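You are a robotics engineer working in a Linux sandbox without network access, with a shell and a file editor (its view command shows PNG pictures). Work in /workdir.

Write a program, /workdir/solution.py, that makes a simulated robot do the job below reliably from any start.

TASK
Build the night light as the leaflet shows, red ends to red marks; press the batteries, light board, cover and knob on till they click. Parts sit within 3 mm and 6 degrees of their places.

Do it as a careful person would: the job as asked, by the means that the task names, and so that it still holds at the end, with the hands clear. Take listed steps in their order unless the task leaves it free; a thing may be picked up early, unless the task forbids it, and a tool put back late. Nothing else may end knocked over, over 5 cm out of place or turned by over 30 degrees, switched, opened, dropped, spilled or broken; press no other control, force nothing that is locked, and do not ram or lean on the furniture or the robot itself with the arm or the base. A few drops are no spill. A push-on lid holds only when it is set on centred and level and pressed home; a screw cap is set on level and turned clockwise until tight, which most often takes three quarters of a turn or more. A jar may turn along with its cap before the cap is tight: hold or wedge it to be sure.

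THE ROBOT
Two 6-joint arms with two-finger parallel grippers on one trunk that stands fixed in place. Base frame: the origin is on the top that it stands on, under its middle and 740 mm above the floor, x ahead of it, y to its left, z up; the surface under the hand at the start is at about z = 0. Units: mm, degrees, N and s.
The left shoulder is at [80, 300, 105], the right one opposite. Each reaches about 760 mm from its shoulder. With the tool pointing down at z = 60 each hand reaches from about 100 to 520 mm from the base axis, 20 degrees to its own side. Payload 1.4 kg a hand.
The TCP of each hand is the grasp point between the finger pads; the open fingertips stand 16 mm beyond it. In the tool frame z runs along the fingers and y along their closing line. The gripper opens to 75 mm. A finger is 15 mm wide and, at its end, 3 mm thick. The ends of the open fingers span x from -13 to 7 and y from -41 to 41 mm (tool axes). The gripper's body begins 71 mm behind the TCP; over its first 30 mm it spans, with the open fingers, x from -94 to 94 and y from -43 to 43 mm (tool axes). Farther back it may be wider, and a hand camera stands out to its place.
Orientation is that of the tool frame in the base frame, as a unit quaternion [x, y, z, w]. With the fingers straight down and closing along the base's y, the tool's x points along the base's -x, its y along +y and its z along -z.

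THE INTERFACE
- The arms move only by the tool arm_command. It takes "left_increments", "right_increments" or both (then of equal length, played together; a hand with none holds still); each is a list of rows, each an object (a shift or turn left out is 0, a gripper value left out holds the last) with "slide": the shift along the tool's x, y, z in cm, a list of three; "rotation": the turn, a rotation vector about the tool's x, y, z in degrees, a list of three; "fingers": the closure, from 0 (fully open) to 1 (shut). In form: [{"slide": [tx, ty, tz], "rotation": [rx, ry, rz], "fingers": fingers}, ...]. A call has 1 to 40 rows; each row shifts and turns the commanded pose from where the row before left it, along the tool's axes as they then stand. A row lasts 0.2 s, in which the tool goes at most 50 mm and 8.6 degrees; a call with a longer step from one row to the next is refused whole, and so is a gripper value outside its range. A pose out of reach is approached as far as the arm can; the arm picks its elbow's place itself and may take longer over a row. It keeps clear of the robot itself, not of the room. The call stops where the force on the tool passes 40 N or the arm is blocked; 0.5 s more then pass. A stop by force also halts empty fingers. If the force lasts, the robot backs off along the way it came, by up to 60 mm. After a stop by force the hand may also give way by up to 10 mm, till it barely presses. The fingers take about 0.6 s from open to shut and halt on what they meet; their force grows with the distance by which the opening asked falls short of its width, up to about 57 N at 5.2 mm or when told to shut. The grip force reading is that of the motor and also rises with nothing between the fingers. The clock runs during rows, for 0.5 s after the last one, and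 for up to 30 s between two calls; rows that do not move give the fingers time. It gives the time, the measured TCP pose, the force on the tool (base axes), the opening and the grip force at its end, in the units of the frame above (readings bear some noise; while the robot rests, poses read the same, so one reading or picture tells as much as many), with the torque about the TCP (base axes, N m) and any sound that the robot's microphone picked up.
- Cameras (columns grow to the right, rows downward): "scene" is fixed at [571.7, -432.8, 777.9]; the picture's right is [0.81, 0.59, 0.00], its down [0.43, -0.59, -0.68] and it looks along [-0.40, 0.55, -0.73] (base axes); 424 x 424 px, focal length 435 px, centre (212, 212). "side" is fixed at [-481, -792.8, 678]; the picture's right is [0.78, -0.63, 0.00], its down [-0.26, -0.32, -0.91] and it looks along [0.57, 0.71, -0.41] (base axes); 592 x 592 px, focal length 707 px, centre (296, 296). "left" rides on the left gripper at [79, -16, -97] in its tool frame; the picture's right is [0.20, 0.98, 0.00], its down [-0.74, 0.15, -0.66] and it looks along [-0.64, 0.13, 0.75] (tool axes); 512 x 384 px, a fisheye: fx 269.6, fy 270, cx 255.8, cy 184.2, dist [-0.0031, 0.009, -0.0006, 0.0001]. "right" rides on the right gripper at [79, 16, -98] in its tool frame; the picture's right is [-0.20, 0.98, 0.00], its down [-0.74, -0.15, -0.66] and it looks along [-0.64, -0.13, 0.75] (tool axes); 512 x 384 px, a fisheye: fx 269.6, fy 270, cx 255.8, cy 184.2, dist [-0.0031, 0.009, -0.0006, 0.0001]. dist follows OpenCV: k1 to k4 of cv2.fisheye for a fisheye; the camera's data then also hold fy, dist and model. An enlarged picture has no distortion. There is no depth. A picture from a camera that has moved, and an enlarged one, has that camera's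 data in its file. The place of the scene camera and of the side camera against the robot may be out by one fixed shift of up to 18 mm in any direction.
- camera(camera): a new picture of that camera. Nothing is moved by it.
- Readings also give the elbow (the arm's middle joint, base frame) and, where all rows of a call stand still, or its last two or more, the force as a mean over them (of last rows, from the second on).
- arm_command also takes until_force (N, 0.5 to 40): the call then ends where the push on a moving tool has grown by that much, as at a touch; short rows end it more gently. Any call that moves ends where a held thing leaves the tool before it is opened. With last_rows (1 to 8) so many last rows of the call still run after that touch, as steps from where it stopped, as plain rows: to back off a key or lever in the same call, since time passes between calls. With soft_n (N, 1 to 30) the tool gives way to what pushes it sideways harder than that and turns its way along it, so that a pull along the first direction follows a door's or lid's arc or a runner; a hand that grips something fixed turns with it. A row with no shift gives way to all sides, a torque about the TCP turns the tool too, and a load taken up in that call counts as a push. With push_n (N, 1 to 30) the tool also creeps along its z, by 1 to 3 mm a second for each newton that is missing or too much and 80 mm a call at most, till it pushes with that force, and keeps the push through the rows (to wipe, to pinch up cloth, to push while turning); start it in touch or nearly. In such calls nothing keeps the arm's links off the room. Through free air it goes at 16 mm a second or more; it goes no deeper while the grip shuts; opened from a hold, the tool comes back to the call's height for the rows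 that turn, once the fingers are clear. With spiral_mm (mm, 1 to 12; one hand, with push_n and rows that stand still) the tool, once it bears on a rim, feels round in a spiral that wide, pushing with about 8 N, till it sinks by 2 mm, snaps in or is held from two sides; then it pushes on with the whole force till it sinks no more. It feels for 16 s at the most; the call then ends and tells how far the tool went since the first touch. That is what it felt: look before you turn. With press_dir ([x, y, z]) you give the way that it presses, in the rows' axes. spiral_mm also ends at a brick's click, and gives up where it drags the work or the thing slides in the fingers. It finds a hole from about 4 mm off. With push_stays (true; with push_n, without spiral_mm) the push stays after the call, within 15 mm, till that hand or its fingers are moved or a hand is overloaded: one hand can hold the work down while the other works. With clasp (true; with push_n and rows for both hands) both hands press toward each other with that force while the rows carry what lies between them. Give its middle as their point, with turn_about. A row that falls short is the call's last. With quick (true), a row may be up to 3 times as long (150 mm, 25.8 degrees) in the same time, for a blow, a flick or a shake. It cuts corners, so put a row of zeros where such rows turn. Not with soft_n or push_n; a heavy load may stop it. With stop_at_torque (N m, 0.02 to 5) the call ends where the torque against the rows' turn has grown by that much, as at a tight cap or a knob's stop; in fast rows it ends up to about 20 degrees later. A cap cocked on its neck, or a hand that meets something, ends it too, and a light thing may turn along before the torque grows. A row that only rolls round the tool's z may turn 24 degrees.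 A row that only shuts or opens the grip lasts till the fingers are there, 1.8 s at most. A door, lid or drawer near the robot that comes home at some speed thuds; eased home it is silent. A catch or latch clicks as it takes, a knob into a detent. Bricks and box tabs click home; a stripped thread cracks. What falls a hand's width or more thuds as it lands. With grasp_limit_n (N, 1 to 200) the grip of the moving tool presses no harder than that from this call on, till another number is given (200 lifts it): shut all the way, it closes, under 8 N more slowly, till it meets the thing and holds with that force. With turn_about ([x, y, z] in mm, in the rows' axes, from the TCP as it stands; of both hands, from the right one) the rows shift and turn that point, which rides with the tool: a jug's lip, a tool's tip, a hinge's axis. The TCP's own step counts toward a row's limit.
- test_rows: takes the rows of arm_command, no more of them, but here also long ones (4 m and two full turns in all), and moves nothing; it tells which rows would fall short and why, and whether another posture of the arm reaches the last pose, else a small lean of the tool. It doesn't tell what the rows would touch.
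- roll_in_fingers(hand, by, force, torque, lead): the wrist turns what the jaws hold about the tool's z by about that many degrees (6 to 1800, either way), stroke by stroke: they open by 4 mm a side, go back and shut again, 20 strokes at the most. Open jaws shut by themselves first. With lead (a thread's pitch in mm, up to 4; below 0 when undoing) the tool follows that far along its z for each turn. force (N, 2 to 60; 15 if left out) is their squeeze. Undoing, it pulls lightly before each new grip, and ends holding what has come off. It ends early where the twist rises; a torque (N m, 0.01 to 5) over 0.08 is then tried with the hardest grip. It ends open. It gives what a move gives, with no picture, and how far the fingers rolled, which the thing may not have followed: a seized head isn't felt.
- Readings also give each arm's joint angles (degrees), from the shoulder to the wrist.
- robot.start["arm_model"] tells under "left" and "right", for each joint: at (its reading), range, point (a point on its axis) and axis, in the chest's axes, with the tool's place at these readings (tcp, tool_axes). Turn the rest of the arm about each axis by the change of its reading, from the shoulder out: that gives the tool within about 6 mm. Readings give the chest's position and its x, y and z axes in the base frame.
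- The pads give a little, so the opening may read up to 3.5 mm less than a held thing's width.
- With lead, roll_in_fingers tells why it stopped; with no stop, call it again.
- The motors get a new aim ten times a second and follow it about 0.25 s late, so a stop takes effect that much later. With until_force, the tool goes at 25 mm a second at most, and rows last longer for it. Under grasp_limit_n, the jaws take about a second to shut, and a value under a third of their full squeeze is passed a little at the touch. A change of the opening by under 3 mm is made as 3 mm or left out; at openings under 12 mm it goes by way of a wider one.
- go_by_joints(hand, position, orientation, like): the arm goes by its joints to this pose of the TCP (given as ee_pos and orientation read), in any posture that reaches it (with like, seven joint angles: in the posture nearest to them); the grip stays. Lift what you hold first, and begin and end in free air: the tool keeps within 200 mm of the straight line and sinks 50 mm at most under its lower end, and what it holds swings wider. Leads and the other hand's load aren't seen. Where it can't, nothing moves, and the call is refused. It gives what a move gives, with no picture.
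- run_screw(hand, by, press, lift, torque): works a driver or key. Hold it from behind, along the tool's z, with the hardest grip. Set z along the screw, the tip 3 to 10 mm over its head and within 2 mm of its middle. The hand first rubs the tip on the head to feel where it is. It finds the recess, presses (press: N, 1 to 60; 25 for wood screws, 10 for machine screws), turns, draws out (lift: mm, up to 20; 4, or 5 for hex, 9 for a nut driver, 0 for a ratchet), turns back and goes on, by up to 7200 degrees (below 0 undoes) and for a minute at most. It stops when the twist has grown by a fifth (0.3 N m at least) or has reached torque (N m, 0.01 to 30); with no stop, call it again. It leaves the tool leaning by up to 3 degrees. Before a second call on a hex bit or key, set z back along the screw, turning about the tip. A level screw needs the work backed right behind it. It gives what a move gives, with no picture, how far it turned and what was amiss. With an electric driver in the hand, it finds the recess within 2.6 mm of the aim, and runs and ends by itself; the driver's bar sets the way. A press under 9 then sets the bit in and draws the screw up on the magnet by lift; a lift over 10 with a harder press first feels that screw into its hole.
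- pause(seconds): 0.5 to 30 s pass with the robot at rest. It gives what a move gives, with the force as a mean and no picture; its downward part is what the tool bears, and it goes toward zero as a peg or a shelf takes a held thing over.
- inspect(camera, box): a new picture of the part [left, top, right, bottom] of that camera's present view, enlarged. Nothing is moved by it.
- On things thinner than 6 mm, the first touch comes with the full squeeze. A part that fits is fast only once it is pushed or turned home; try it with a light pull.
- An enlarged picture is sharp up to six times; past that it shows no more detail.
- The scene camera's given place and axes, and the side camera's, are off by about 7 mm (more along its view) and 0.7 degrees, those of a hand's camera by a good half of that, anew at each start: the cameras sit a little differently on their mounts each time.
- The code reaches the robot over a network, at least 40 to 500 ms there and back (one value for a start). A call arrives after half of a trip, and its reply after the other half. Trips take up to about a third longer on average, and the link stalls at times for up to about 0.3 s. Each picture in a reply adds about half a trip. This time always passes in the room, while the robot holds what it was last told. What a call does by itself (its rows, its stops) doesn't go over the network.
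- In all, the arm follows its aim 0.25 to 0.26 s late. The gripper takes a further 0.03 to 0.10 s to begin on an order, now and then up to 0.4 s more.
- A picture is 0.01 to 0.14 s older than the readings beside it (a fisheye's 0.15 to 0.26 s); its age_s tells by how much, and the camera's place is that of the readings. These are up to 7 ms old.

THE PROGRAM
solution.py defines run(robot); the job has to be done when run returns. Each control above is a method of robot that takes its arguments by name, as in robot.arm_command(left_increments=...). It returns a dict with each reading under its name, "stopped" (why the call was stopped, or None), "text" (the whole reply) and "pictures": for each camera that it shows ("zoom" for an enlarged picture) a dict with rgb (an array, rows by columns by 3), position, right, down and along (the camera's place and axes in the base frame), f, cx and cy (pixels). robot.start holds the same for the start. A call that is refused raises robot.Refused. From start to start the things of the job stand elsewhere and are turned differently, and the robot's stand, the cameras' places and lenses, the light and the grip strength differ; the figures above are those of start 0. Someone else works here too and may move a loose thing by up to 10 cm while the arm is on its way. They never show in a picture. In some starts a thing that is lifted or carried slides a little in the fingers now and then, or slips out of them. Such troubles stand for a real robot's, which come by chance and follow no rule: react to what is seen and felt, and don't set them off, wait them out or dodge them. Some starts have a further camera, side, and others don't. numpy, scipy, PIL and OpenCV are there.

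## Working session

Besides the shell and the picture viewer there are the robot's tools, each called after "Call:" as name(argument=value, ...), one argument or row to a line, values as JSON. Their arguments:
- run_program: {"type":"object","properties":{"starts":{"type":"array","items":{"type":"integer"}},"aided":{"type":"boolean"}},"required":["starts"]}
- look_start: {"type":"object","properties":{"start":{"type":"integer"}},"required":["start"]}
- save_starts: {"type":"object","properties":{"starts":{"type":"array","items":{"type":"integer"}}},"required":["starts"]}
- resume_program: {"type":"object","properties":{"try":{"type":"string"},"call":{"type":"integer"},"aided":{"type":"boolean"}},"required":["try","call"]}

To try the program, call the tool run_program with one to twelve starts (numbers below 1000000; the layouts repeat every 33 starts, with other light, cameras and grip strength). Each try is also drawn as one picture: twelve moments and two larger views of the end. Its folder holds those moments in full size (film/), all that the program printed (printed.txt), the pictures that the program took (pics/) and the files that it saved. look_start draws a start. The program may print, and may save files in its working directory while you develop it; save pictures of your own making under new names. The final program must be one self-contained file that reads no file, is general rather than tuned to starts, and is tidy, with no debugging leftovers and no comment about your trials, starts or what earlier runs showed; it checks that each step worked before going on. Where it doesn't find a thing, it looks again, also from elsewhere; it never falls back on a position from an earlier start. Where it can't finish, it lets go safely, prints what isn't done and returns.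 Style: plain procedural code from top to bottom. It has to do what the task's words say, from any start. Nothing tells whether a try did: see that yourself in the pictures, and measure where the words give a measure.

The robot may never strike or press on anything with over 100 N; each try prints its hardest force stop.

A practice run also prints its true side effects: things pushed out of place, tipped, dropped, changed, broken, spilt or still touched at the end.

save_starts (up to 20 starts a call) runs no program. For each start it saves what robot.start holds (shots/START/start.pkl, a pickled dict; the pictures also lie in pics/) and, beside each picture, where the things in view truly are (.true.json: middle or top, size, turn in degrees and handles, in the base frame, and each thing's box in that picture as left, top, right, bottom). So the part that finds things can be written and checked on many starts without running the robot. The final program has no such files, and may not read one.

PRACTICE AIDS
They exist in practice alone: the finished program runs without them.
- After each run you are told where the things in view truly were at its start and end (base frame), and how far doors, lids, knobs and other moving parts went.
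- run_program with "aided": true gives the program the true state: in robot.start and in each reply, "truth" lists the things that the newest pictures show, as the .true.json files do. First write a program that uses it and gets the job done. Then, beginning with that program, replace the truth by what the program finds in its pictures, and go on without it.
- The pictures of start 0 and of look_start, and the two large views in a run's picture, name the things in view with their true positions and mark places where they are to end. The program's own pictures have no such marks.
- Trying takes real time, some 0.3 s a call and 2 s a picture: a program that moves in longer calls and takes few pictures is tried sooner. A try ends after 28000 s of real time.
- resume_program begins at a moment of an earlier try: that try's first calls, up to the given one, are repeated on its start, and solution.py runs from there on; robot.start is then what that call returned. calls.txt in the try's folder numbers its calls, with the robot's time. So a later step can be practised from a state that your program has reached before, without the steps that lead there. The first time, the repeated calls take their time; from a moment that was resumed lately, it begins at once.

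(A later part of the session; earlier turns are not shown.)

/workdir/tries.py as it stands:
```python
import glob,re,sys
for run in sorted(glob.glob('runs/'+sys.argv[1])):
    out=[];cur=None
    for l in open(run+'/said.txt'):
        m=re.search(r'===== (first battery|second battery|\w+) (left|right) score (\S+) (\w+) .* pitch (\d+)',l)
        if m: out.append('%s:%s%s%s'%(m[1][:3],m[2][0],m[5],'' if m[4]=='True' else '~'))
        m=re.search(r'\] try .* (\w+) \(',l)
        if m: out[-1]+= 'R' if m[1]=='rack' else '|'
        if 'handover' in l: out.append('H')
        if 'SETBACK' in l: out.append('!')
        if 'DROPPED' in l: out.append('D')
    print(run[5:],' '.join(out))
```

```bash
cd /workdir && cat lib/57_looking.py lib/40_belief.py
```

```text
# ---------------------------------------------------------------- looking with a hand's camera

def zoom(job, hand, points, rim=10.0):
    """An enlarged picture that holds these points of the camera's frame, as far as they are in view."""
    lens = job["arms"][hand]["lens"]
    uv = project(lens, points)
    low, high = np.clip(uv.min(0) - rim, 0, lens["size"]), np.clip(uv.max(0) + rim, 0, lens["size"])
    side = np.clip(max(high - low), 56, 300)
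    corner = np.clip((low + high - side) / 2, 0, lens["size"] - side)
    reply = job["robot"].inspect(camera=hand, box=[int(v) for v in (*corner, *(corner + side))])
    pic = prepare(reply["pictures"]["zoom"], job["arms"][hand]["tone"])
    pic["hand"] = model_of(hand_solids(job["arms"][hand]["opening"])), inv(job["arms"][hand]["mount"])
    return pic


def in_sight(job, hand, pic, but):
    """The shapes that the hand's camera may show, in its frame, save the named ones."""
    arm, back = job["arms"][hand], inv(camera_pose(job, hand))
    things = {name: back @ T for name, T in thing_poses(job).items()}
    if arm["holds"]:
        things[arm["holds"]] = inv(arm["mount"]) @ arm["grip"]
    scene = [pic["hand"]]
    for name, T in things.items():
        uv = project(pic, apply(T, BULK[name]["points"]))
        if name not in but and T[2, 3] > 0 and (uv.max(0) > 0).all() and (uv.min(0) < pic["size"]).all():
            scene.append((MODELS[name], T))
    return scene


def pixel_doubt(pic, model, T, doubt):
    """By how many pixels the outline may be off."""
    corners = box(*zip(model["points"].min(0), model["points"].max(0)))
    moves = apply(T @ nudge(np.linalg.cholesky(doubt).T), corners)
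    return float(np.median(length(length(project(pic, moves) - project(pic, apply(T, corners))).T)))


def fit_near(pic, model, T, doubt, others):
    """Fit a shape that is expected at T."""
    off = pixel_doubt(pic, model, T, doubt)
    wide = doubt * 4 + spread(0.5, 0.3)
    fits = [fit_pose(pic, model, T, wide, others, reaches=(14, 10, 8, 5, 4, 3) if off > 3 else (8, 6, 4, 3))]
    if off > 6 or fits[0]["share"] < 0.7:
        start = match_colours(pic, model, T, others, min(3 * off + 10, 150))[1]
        fits.append(fit_pose(pic, model, start, wide, others, T, (18, 14, 10, 8, 5, 4, 3, 3)))
    return max(fits, key=lambda fit: fit["share"] * fit["count"] ** 0.3)


def sighted(fit):
    return fit["share"] > 0.55 and fit["count"] >= 20


def shape_of(job, name):
    """What a thing is told by, and the names of all that this takes in. Panels throw shadows that look like the cover's slots."""
    if name == "rack":
        return whole(job, name), [part for part in MODELS if anchor_of(job, part)[0] == name]
    shaded = name == "cover" and any(anchor_of(job, panel)[0] == name for panel in PANELS)
    return PLAIN_COVER if shaded else MODELS[name], [name]


def observe(job, hand, name):
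    """Look at a thing where it is expected and take in what is seen. Gives the fit if it was there, or close by."""
    renew_left_over(job, hand)
    T, slopes = predict(job, hand, name, job["state"])
    doubt = slopes @ job["doubt"] @ slopes.T + play_of(job, name)
    model, parts = shape_of(job, name)
    pic = zoom(job, hand, apply(T, model["points"]), 8 + 2 * pixel_doubt(job["arms"][hand]["lens"], model, T, doubt))
    others = in_sight(job, hand, pic, parts)
    fit = fit_near(pic, model, T, doubt, others)
    seen = sighted(fit) and believe(job, hand, name, fit, 30)
    if sighted(fit) and not seen and name in job["anchors"]:
        SAY(job, '  MOVED?', name, fit["oddness"])
        loosen(job, name, 15, 10)
        seen = believe(job, hand, name, fit)
    TRACE(job, "observe" if seen else "UNSEEN", model, pic, T, fit, others, name)
    return {**fit, "miss": gap(T, fit["pose"])} if seen else None


def between_pads(grip, meant):
    """The pose nearest to grip that a thing taken at the pose meant can have: it can only slide and turn on the pads."""
    return PAD @ nudge(gap(PAD, grip @ inv(meant) @ PAD) * (1, 0, 1, 0, 1, 0)) @ inv(PAD) @ meant


def fit_held(pic, name, grip, mount, others, down):
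    """The pose of a thing in the fingers: about as before, unless it is clearly seen to have slid on the pads, most likely down.

    A panel shows edge-on, so its plane is taken from the pads."""
    slopes = gap(grip, PAD @ nudge(0.01 * np.eye(6)) @ inv(PAD) @ grip).T / 0.01
    give, first = (0.15, 0.5) if name in PANELS else (0.8, 3.0)

    def fitted(start, mm, reach, lead):
        doubt = slopes @ spread((mm, give, mm), (1.3 * give, 0.65 * mm, 1.3 * give)) @ slopes.T
        fit = fit_pose(pic, MODELS[name], inv(mount) @ start, doubt, others, reaches=np.geomspace(reach, 3, 6))
        off_plane = abs(gap(PAD, mount @ fit["pose"] @ inv(grip) @ PAD)[Y]) / give
        return {**fit, "merit": lead + fit["share"] * (fit["count"] >= 15) - 0.045 * off_plane}

    fits = [fitted(grip, first, reach, 0.13) for reach in (4, 8, 13)]
    if max(fit["merit"] for fit in fits) < 0.95:
        fits += [fitted(PAD @ shift(*down * mm) @ turn(Y, a) @ inv(PAD) @ grip, 3.0, 13, 0) for mm in (-4, 3, 9) for a in (-5, 0, 5)]
    return max(fits, key=lambda fit: fit["merit"])


def observe_held(job, hand):
    """See how a thing sits in the fingers."""
    arm = job["arms"][hand]
    name, grip = arm["holds"], between_pads(arm["grip"], arm["meant"])
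    pic = zoom(job, hand, apply(inv(arm["mount"]) @ grip, MODELS[name]["points"]), 16)
    others = in_sight(job, hand, pic, [name])
    fit = fit_held(pic, name, grip, arm["mount"], others, -tool_pose(job, hand)[Z, :3] * (1, 0, 1))
    TRACE(job, "held", MODELS[name], pic, inv(arm["mount"]) @ grip, fit, others, name)
    if fit["merit"] > 0.58:
        seen = arm["mount"] @ fit["pose"]
        arm["grip"] = between_pads(seen, arm["meant"]) if name in PANELS else seen


def find_mount(job, hand):
    """Find where the camera truly sits on the hand from the outline of the fingers at three openings."""
    arm = job["arms"][hand]
    T, doubt = inv(arm["mount"]), spread(4.5, 0.4)
    for opening in (45, 15, 75):
        set_fingers(job, hand, opening)
        pic = zoom(job, hand, apply(T, box((-20, 6), (-opening / 2 - 12, opening / 2 + 12), (-35, 16))), 18)
        model, _ = pic["hand"]
        body = [(model_of([(box((-94, 20), (-80, 80), (-92, -50)), "dark")]), T)]
        fit = fit_pose(pic, model, T, doubt, body, reaches=(40, 30, 20, 14, 8, 5, 4, 3))
        TRACE(job, "mount", model, pic, T, fit, body, "hand")
        if fit["share"] > 0.7:
            T, doubt = fit["pose"], fit["doubt"] + spread(0.1, 0.02)
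    arm["mount"] = inv(T)
    return doubt[0, 0] < 1


def view_quality(job, hand, q, points, distance):
    """From 0 to 1: how well the hand's camera shows each point from each of the joint angles q."""
    arm = job["arms"][hand]
    camera = true_frames(arm_errors(job, hand), q, hand)[-1] @ arm["mount"]
    local = apply(inv(camera), points)
    uv, far = project(arm["lens"], local), length(local)
    framed = ramp(uv[..., 1], 8, 30) * ramp(uv[..., 1], 165, 140) * ramp(np.abs(uv[..., 0] - 256), 235, 190)
    if arm["holds"]:
        grid = np.stack(np.meshgrid(*(np.arange(0, n, 8) for n in arm["lens"]["size"])), -1)
        met = cast_rays(BULK[arm["holds"]], inv(arm["mount"]) @ arm["grip"], rays(arm["lens"], grid).reshape(-1, 3))[1]
        framed *= sample((met < 0).reshape(grid.shape[:2]).astype(np.float32), uv / 8)
    steep = ramp((camera[:, 2, 3:] - points[:, 2]) / far, 0.35, 0.7)
    return framed * steep / (1 + ((far - distance) / distance) ** 2 * np.where(far > distance, 2.0, 4.0))


def choose_view(job, hand, points, weights, distance, unlike=None):
    """Go where the hand's camera shows most of the weighted points. Gives how well it shows each, or None."""
    arm, random = job["arms"][hand], job["random"]
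    count = 5000
    targets = points[random.choice(len(points), count, p=weights / weights.sum())]
    aims = turn(Z, random.uniform(-180, 180, count)) @ turn(X, random.uniform(0, 55, count)) @ turn(Z, random.uniform(-180, 180, count))
    cameras = shift(*targets.T) @ aims @ DOWN @ shift(z=-distance * random.uniform(0.7, 1.8, count)) @ turn(X, -21)
    q = np.vstack([true_joints(arm_errors(job, hand), cameras @ inv(arm["mount"]), hand),
                   random.uniform((-110, -55, 40, 20, -35, -100), (110, 45, 140, 84, 35, 100), (count, 6))])
    q = q[joint_room(q) > 4]
    score = view_quality(job, hand, q, targets[:150], distance).mean(1) / (1 + length((q - arm["q"]) * JOINT_TRAVEL) / 1500)
    if unlike is not None:
        eyes = (frames(q, hand)[-1] @ arm["mount"])[:, :3, 3]
        score *= ramp(length(eyes - unlike), 40, 140)
    room, balls = surroundings(job, hand), arm_balls(job, hand)
    order, tries = np.argsort(-score)[:min(1500, np.count_nonzero(score))], 0
    for some in np.split(order, range(100, len(order), 100)):
        for k in some[clearance(job, hand, q[some], balls, room) > 25][:2]:
            if travel(job, hand, q[k]):
                return view_quality(job, hand, q[k][None], points, distance)[0]
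            tries += 1
        if tries > 4:
            break
    return None


# ---------------------------------------------------------------- what is known: one Kalman filter for arms and things

ARM_PART = {hand: np.arange(22) + 22 * n for n, hand in enumerate(SIDE)}
THING_PART = {name: np.arange(6) + 44 + 6 * n for n, name in enumerate(MODELS)}


def arm_errors(job, hand):
    return job["state"][ARM_PART[hand]]


def tool_pose(job, hand):
    return true_frames(arm_errors(job, hand), job["arms"][hand]["q"], hand)[-1]


def camera_pose(job, hand):
    return tool_pose(job, hand) @ job["arms"][hand]["mount"]


def held_pose(job, hand):
    return tool_pose(job, hand) @ job["arms"][hand]["grip"]


def anchor_of(job, name):
    """The thing with a pose of its own that this one is or sits on, and its place there."""
    return job["fitted"].get(name, (name, np.eye(4)))


def thing_pose(job, name):
    anchor, place = anchor_of(job, name)
    return job["anchors"][anchor] @ nudge(job["state"][THING_PART[anchor]]) @ place


def thing_poses(job):
    """Poses of all the things that are known and in no hand."""
    carried = [name for name, (holder, _) in job["fitted"].items() if holder in job["anchors"]]
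    return {name: thing_pose(job, name) for name in (*job["anchors"], *carried)}


def expect(job, name, T, doubt):
    """Forget what was known of a thing, and take it to be about at T."""
    part = THING_PART[name]
    job["fitted"].pop(name, None)
    job["anchors"][name], job["state"][part] = T, 0
    job["doubt"][part], job["doubt"][:, part] = 0, 0
    job["doubt"][np.ix_(part, part)] = doubt


def forget(job, name):
    job["anchors"].pop(name, None)
    job["fitted"].pop(name, None)


def lose(job, name):
    """A thing is not where it was expected; it is to be sought from there."""
    job["last seen"][name] = thing_pose(job, name)[:3, 3]
    forget(job, name)


def whole(job, name):
    """The shape of a thing with all that sits on it."""
    parts = [(name, np.eye(4))] + [(part, place) for part, (holder, place) in job["fitted"].items() if holder == name]
    return model_of([(apply(place, points), colour) for part, place in parts for points, colour in SOLIDS[part]])


def place_of(job, name):
    holder, place = job["goals"][name]
    return thing_pose(job, holder) @ place


def at_place(job, name):
    return anchor_of(job, name)[0] == anchor_of(job, job["goals"][name][0])[0]


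def lies_at_place(job, name):
    """Whether a loose part is seen about where it belongs."""
    miss = gap(place_of(job, name), thing_pose(job, name))
    return length(miss[:3]) < 9 and (name == "knob" or length(miss[4:]) < 15)


def mark_fitted(job, name, holder, place):
    """A part sits on its holder. With the cover on, the lamp is known by the cover."""
    forget(job, name)
    job["fitted"][name] = holder, place
    loosen(job, holder, 0.5, 0.4)
    if name == "cover":
        T, down = thing_pose(job, "cover"), inv(place)
        inner = {part: ("cover", down @ spot) for part, (under, spot) in job["fitted"].items() if under == "base"}
        del job["anchors"]["base"]
        job["fitted"].update(inner, base=("cover", down))
        expect(job, "cover", T, spread((4, 4, 0.5), (0.3, 0.3, 2)))


def loosen(job, name, mm, degrees):
    """Allow for a thing having slid on the table."""
    anchor = anchor_of(job, name)[0]
    part, axes = THING_PART[anchor], np.kron(np.eye(2), thing_pose(job, anchor)[:3, :3])
    job["doubt"][np.ix_(part, part)] += axes.T @ spread((mm, mm, 0), (0, 0, 0 if name == "knob" else degrees)) @ axes


def holds_out(job, hand):
    """Whether both hands are at work on a part that this one holds."""
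    return job["arms"][hand]["holds"] in job["anchors"]


def predict(job, hand, name, state, q=None):
    """A thing's pose in the frame of a hand's camera, and how that depends on the state."""
    (anchor, place), arm = anchor_of(job, name), job["arms"][hand]
    part = np.r_[ARM_PART[hand], THING_PART[anchor]]
    states = state[part] + 0.01 * np.eye(29, 28, -1)
    cameras = true_frames(states[:, :22], np.tile(arm["q"] if q is None else q, (29, 1)), hand)[-1] @ arm["mount"]
    T = inv(cameras) @ job["anchors"][anchor] @ nudge(states[:, 22:]) @ place
    slopes = np.zeros((6, len(state)))
    slopes[:, part] = gap(T[0], T[1:]).T / 0.01
    return T[0], slopes


def play_of(job, name):
    """Covariance of a part's pose against the thing that it sits on."""
    if name not in job["fitted"]:
        return spread(0, 0)
    return spread((1, 0.5, 0.5), (2, 0.5, 0.7)) if name in PANELS else spread(0.6, 1)


def renew_left_over(job, hand):
    """The unexplained part of an arm's error holds only near where it was last seen."""
    arm, part = job["arms"][hand], ARM_PART[hand][LEFT_OVER]
    keep = 0.8 * np.exp(-length((arm["q"] - arm["looked from"]) * JOINT_TRAVEL) / 200)
    arm["looked from"] = arm["q"]
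    job["state"][part] *= keep
    job["doubt"][part] *= keep
    job["doubt"][:, part] *= keep
    job["doubt"][part, part] += (1 - keep ** 2) * ARM_SPREAD[LEFT_OVER] ** 2


def believe(job, hand, name, fit, limit=80):
    """Take in a thing's fitted pose, unless it is too unlike what was expected."""
    state, doubt = job["state"], job["doubt"]
    size, eye = np.ptp(MODELS[name]["points"], axis=0).max(), inv(fit["pose"])[:3, 3]
    depth = np.r_[eye, 0, 0, 0] * (0.3 + length(eye) / 500) / size
    noise = fit["noise"] + np.outer(depth, depth) + spread(0.15 + length(eye) / 2000, 0.05 + (10 + length(eye) / 10) / size)
    noise += play_of(job, name)
    for _ in range(3):
        T, slopes = predict(job, hand, name, state)
        surprise = gap(T, fit["pose"]) + fit["step"] + slopes @ (state - job["state"])
        weight = inv(slopes @ doubt @ slopes.T + noise)
        oddness = surprise @ weight @ surprise
        if oddness > 16:
            weight = inv(slopes @ doubt @ slopes.T + noise * oddness / 16)
        gain = doubt @ slopes.T @ weight
        state = job["state"] + gain @ surprise
    fit["oddness"] = oddness
    if oddness > limit:
        return False
    doubt = doubt - gain @ slopes @ doubt
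    job["state"], job["doubt"] = state, (doubt + doubt.T) / 2
    return True
```

```bash
cd /workdir && cat calls.py; python3 calls.py 040_start83 right 164 169 | cut -c1-260; grep -h "closed board" runs/03[28]_*/said.txt runs/040_*/said.txt | cut -c1-80; python3 tries.py '03[28]_*' | grep -o 'boa:[^ ]*' | sort | uniq -c | sort -rn
```

```text
import pickle,sys,numpy as np
np.set_printoptions(precision=1, suppress=True, linewidth=200)
d=pickle.load(open('runs/%s/log.pkl'%sys.argv[1],'rb'))
h=sys.argv[2]
for i in range(int(sys.argv[3]),int(sys.argv[4])+1):
    n,kw,r,t=d['log'][i]
    if h+'_ee_pos' in r and n=='arm_command':
        print(i,'%.1f'%r['time_s'],np.array(r[h+'_ee_pos']),'F',np.array(r.get(h+'_mean force',r[h+'_force'])),'op',r[h+'_opening'],r[h+'_gripper_force'],r.get('heard'),r['stopped'])
    else: print(i,n)
164 353.3 [315.2  22.2  55.1] F [-0.5 -0.2  0.8] op 49.8 0.0 None None
165 inspect
166 355.6 [313.9  22.5  23.9] F [-0.2 -0.8  1. ] op 49.8 0.1 None None
167 356.9 [313.7  22.9  21.8] F [-0.2  0.   0.6] op 35.0 59.8 None None
168 359.1 [315.5  22.8  48.5] F [ 0.7  1.3 -0.8] op 35.0 60.5 None None
169 inspect
[117 248s] closed board 35.0 [ 0.2 -0.   0.  -0.2  0.2 -0.1]
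[115 250s] closed board 35.1 [-0.7  0.5 -0.  -0.2  0.1 -0. ]
[155 331s] closed board 35.0 [ 0.3 -0.4 -1.2  0.1  0.2  0.1]
[119 240s] closed board 34.9 [-0.5  0.3  0.3 -0.   0.2 -0.2]
[124 259s] closed board 35.0 [-0.3 -0.1 -0.5 -0.2 -0.1 -0. ]
[123 244s] closed board 34.9 [-0.6 -0.3 -0.7  0.   0.1  0.2]
[124 276s] closed board 35.0 [-0.5 -0.1  0.   0.2 -0.1  0.2]
[156 275s] closed board 34.6 [ 1.1 -0.3  2.3  0.1  0.1  0. ]
[169 338s] closed board 34.9 [-2.3 -0.1 -2.5  0.3 -0.2 -0. ]
[115 231s] closed board 35.0 [ 1.2  1.1  1.2 -0.2  0.2  0.1]
[113 192s] closed board 35.1 [ 0.3  0.2 -1.  -0.1 -0.   0.1]
[113 209s] closed board 34.9 [-0.6 -1.1  1.3  0.2  0.1 -0. ]
[125 227s] closed board 35.0 [ 0.3 -0.3  0.3  0.3  0.1  0.1]
[135 295s] closed board 35.0 [ 0.5  1.  -0.3  0.1  0.1  0.1]
[158 356s] closed board 35.0 [ 1.1 -1.5  1.4  0.1  0.3  0.1]
[125 298s] closed board 35.0 [ 0.3  0.3  0.6 -0.1  0.  -0. ]
[145 346s] closed board 35.0 [-0.2  0.8 -0.4 -0.2 -0.1  0.4]
[124 248s] closed board 35.1 [-0.2  0.4 -1.1  0.  -0.2 -0.1]
[117 213s] closed board 35.2 [-0.   0.9  0.1  0.1  0.1 -0.1]
[113 203s] closed board 35.1 [ 1.3  0.1 -0.1  0.2  0.2  0.1]
[134 235s] closed board 34.8 [ 1.6 -0.8  0.5  0.2  0.3  0.1]
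[115 215s] closed board 35.1 [ 0.1  0.9 -0.8 -0.   0.2  0. ]
[159 280s] closed board 0.0 [ 4.6 -2.1  2.8  0.4  0.2 -0.7]
[134 311s] closed board 35.0 [ 0.2  0.1 -0.2 -0.5 -0.2  0.2]
[155 288s] closed board 35.0 [-0.2  0.5 -0.6  0.  -0.  -0.1]
[142 260s] closed board 34.7 [-0.4 -0.5 -1.   0.  -0.1 -0. ]
[104 211s] closed board 35.0 [ 0.3  0.9  0.2 -0.3  0.1  0.2]
[149 277s] closed board 35.0 [ 0.2  0.3  0.3 -0.2 -0.   0. ]
[167 357s] closed board 35.0 [-1.2 -0.5 -2.6 -0.2 -0.3  0.3]
[283 547s] closed board 35.0 [ 0.3  0.5  0.1 -0.4  0.2 -0.1]
     23 boa:l0
      6 boa:l0|
      5 boa:r0|
      2 boa:r10|
      2 boa:l5|
      2 boa:l15|
      1 boa:r5|
      1 boa:l5~
      1 boa:l50~
      1 boa:l5
      1 boa:l35|
      1 boa:l20|
      1 boa:l15~
      1 boa:l10|
      1 boa:l0~
```

```bash
cd /workdir && cat lib/20_models.py
```

```text
# ---------------------------------------------------------------- shapes made of convex solids

# name: log(R/G), log(B/G) and log brightness against the grey table, and the spread of the hue in degrees
COLOURS = {
    "table": (0, 0, 0, 0), "dark": (0, 0, -1.2, 0), "white": (0, 0, 0.3, 0), "metal": (0, 0, -0.1, 0),
    "shade": (0, 0, -1.0, 0), "red": (0.9, -0.05, -0.7, 16), "orange": (0.55, -0.55, -0.4, 22),
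    "wood": (0.16, -0.40, -0.1, 16), "yellow": (0.17, -0.8, -0.1, 14), "brown": (0.33, -0.30, -0.9, 14),
    "green": (-0.6, -0.6, -0.7, 14), "cell": (-0.5, -0.28, -0.8, 16), "blue": (-0.45, 0.52, -0.5, 20),
    "purple": (0.38, 0.62, -0.7, 22), "paper": (0, 0, 0.2, 0)}
NAMES = list(COLOURS)
TONES = np.array(list(COLOURS.values()), float)
CHROMA = np.exp(TONES[:, :3] @ [[2, -1, -1], [-1, -1, 2], [3, 3, 3]] / 3) @ (np.eye(3) - 1 / 3)


def box(x, y, z):
    return np.array([(i, j, k) for i in x for j in y for k in z], float)


def drum(x, y, z, radius, sides=24):
    """An upright cylinder."""
    a = np.arange(sides) * 2 * np.pi / sides
    return np.array([(x + radius * np.cos(t), y + radius * np.sin(t), k) for k in z for t in a])


def patch(x, y, z):
    """A printed mark on a level face."""
    return box(x, y, (z, z + 0.05))


def model_of(solids):
    """Planes and edges of a list of (corner points, colour name)."""
    planes, first, ends, normals, owner, count = [], [], [], [], [], 0
    for n, (points, _) in enumerate(solids):
        hull = ConvexHull(points)
        eq = hull.equations
        face = (np.abs(eq[:, None] - eq[None]).max(-1) < 1e-6).argmax(1)
        first.append(sum(map(len, planes)))
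        planes.append(eq[np.unique(face)])
        for i, beside in enumerate(hull.neighbors):
            for k, j in enumerate(beside):
                if i < j and face[i] != face[j]:
                    ends.append(count + np.delete(hull.simplices[i], k))
                    normals.append((eq[i, :3], eq[j, :3]))
                    owner.append(n)
        count += len(points)
    return {"points": np.vstack([p for p, _ in solids]), "planes": np.vstack(planes).astype(np.float32),
            "first": np.array(first), "ends": np.array(ends), "normals": np.array(normals), "owner": np.array(owner),
            "colour": np.array([NAMES.index(c) for _, c in solids])}


# ---------------------------------------------------------------- the kit

PANELS = {"wave": "blue", "hill": "green", "mountain": "purple", "sun": "orange"}
BATTERIES = ("first battery", "second battery")
SLOT_Y, RACK_Y, TAB = (2.5, 13.5, 24.5, 35.5), (-69, -23, 23, 69), 14.0
SHEET = shift(y=-96.5) @ turn(X, 62)


def base_solids():
    solids = [(box((-75, 75), (-50, 50), (0, 10)), "wood"),
              (np.vstack([box((-71.6, 71.6), (-46.6, 46.6), (10, 13)), box((-68.6, 68.6), (-43.6, 43.6), (16,))]), "dark"),
              (patch((-56.2, -48), (2.9, 35.1), 16), "red"), (drum(0, -28, (16, 30), 7.4, 12), "dark"),
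              (drum(0, -28, (30, 30.5), 7.4, 12), "metal"), (drum(0, -28, (30.5, 53), 3, 12), "metal")]
    for side in (-1, 1):
        x = 40.1 * side
        solids += [(patch((-37.2, -26.9), (19 + 2.9 * side, 19 + 9.1 * side), 16), "yellow"),
                   (patch((x - 25.2, x - 16), (-11.7, -9.5), 16), "white"),
                   (patch((x + 16.1, x + 23.5), (-10, -7.3), 16), "red"), (patch((x + 18.5, x + 21.1), (-12.3, -4.9), 16), "red"),
                   (box((x + 25.8, x + 28.5), (-33.9, -22.1), (16, 30.7)), "red"),
                   (box((x - 25.8, x - 28.5), (-33.9, -22.1), (16, 30.7)), "metal"),
                   (box((-44.5, 44.5), (19 + 19 * side, 19 + 22.3 * side), (16, 19)), "dark"),
                   (box((41 * side, 44.5 * side), (0, 38), (16, 19)), "dark")]
        solids += [(box((x + 18 * a, x + 24 * a), (-28 + 7.6 * b, -28 + 10 * b), (16, 26)), "dark")
                   for a in (-1, 1) for b in (-1, 1)]
    return solids


def cover_solids():
    slots = [(patch((-30.5, 30.5), (y - 2.45, y + 2.45), 43.2), "shade") for y in SLOT_Y]
    return [(box((-75, 75), (-50, 50), (0, 31.8)), "wood"), (box((-42, 42), (-5.7, 43.7), (31.8, 43.2)), "wood"),
            (drum(0, -28, (31.8, 31.85), 4.55, 12), "shade")] + slots


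def board_solids():
    diodes = [(patch((x - 1.8, x + 1.8), (y - 1.85, y + 1.85), 14.3), "yellow")
              for x in -21 + 10.41 * np.arange(6) for y in (-7.77, 7.77)]
    return [(box((-40, 40), (-18, 18), (0, 14.25)), "white"), (patch((-37.8, -28.6), (-16.2, 16.2), 14.3), "red")] + diodes


def battery_solids():
    return [(drum(0, 0, ends, 7.1)[:, [2, 0, 1]], colour) for ends, colour in (((-25, 10.35), "cell"), ((10.35, 24.25), "red"))]


def knob_solids():
    return [(np.vstack([drum(0, 0, (0, 15), 10.9), drum(0, 0, (17,), 9.4)]), "dark")]


def panel_top(name, x):
    """Height of a panel's upper edge over the foot of its tab."""
    x = np.abs(x)
    if name == "wave":
        return 45 + 4 * np.cos(2 * np.pi * x / 30)
    if name == "hill":
        return 64 - 9 * np.cos(2 * np.pi * x / 70)
    if name == "mountain":
        return np.interp(x, (0, 22, 38, 60), (100, 78, 90, 70))
    return np.where(x <= 42, 86 + np.sqrt(np.maximum(42 ** 2 - x ** 2, 0)), 80)


def slab(outline):
    return np.array([(x, y, z) for x, z in outline for y in (-2, 2)], float)


def panel_solids(name):
    if name == "sun":
        arc = np.linspace(0, np.pi, 19)
        pieces = [box((-60, 60), (-2, 2), (TAB, 80)), slab([(42, 70), *zip(42 * np.cos(arc), 86 + 42 * np.sin(arc)), (-42, 70)])]
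    else:
        x = {"wave": np.linspace(-60, 60, 25), "hill": np.linspace(-60, 60, 19), "mountain": (-60, -38, -22, 0, 22, 38, 60)}[name]
        pieces = [slab([(a, TAB), (b, TAB), (a, panel_top(name, a)), (b, panel_top(name, b))]) for a, b in zip(x, x[1:])]
    return [(piece, PANELS[name]) for piece in [box((-30, 30), (-2, 2), (0, TAB))] + pieces]


def rack_solids():
    walls = [(box((-35, 35), (y + 2.5 * side, y + 8.5 * side), (6, 19)), "brown") for y in RACK_Y for side in (-1, 1)]
    return [(box((-35, 35), (-87, 87), (0, 6)), "brown")] + walls


def rest_solids():
    return [(box((-32, 32), (-40, 40), (0, 3)), "brown")]


def leaflet_solids():
    return [(apply(SHEET, box((-210, 210), (0, 297), (-3, 0))), "paper")]


def hand_solids(opening):
    """The fingers and the gripper's body in the tool's frame."""
    sections = ((15.5, -4.7, 6.1, 0.1, 2.95), (2, -16.6, 6.15, 0, 5.25), (-13, -30.35, 6.55, 0.9, 7.9),
                (-46, -60.3, 6.2, 2.9, 22.05), (-58, -76.3, 6.2, 3.9, 26.5))
    solids = [(box((-94, 8), (-70, 70), (-92, -58)), "dark")]
    for side in (-1, 1):
        rings = [box((x0, x1), (side * (opening / 2 + y0), side * (opening / 2 + y1)), (z,)) for z, x0, x1, y0, y1 in sections]
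        solids += [(np.vstack(pair), "dark") for pair in zip(rings, rings[1:])]
    return solids


SOLIDS = {"leaflet": leaflet_solids(), "base": base_solids(), "cover": cover_solids(), "rack": rack_solids(), "rest": rest_solids(),
          "board": board_solids(), **{name: battery_solids() for name in BATTERIES}, "knob": knob_solids(),
          **{name: panel_solids(name) for name in PANELS}}
MODELS = {name: model_of(solids) for name, solids in SOLIDS.items()}
PLAIN_COVER = model_of(SOLIDS["cover"][:-len(SLOT_Y)])

# Plainer shapes, to keep clear of.
BULK = {name: model_of([(points, "dark") for points in solids]) for name, solids in {
    "base": [box((-75, 75), (-50, 50), (0, 16)), box((-45, 45), (-3, 41), (0, 19)), box((-7, 7), (-35, -21), (0, 31)),
             box((-3, 3), (-31, -25), (0, 53))]
            + [box((x + 18 * a, x + 29 * a), (-38, -18), (0, 31)) for x in (-40, 40) for a in (-1, 1)],
    "cover": [box((-75, 75), (-50, 50), (0, 32)), box((-42, 42), (-5.7, 43.7), (0, 44))],
    "rack": [box((-35, 35), (-87, 87), (0, 6))] + [box((-35, 35), (y - 8.5, y + 8.5), (0, 19)) for y in RACK_Y],
    "board": [box((-40, 40), (-18, 18), (0, 14.3))],
    **{name: [drum(0, 0, (-25, 25), 7.3, 12)[:, [2, 0, 1]]] for name in BATTERIES}, "knob": [drum(0, 0, (0, 17), 11.2, 12)],
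    "rest": [box((-32, 32), (-40, 40), (0, 3))] + [box((8 * a, 24 * a), (-32, 32), (0, 13)) for a in (-1, 1)],
    "leaflet": [np.vstack([box((-218, 218), (-105, 105), (0,)), box((-218, 218), (32, 55), (272,))])],
    "wave": [box((-60, 60), (-2, 2), (0, 49))], "hill": [box((-60, 60), (-2, 2), (0, 73))],
    "mountain": [slab([(-60, 0), (60, 0), (60, 70), (38, 90), (0, 100), (-38, 90), (-60, 70)])],
    "sun": [box((-60, 60), (-2, 2), (0, 80)), drum(0, 86, (-2, 2), 43, 12)[:, [0, 2, 1]]]}.items()}

# In the order of the leaflet: what each part goes onto, and its place there.
PLACES = {"first battery": ("base", shift(-40.1, -28, 27.5)), "second battery": ("base", shift(40.1, -28, 27.5)),
          "board": ("base", shift(0, 19, 16)), "cover": ("base", shift(0, 0, 10)), "knob": ("cover", shift(0, -28, 33)),
          **{name: ("cover", shift(0, y, 30)) for name, y in zip(PANELS, SLOT_Y)}}
RACKED = {name: ("rack", shift(0, y, 6)) for name, y in zip(PANELS, RACK_Y)}
```

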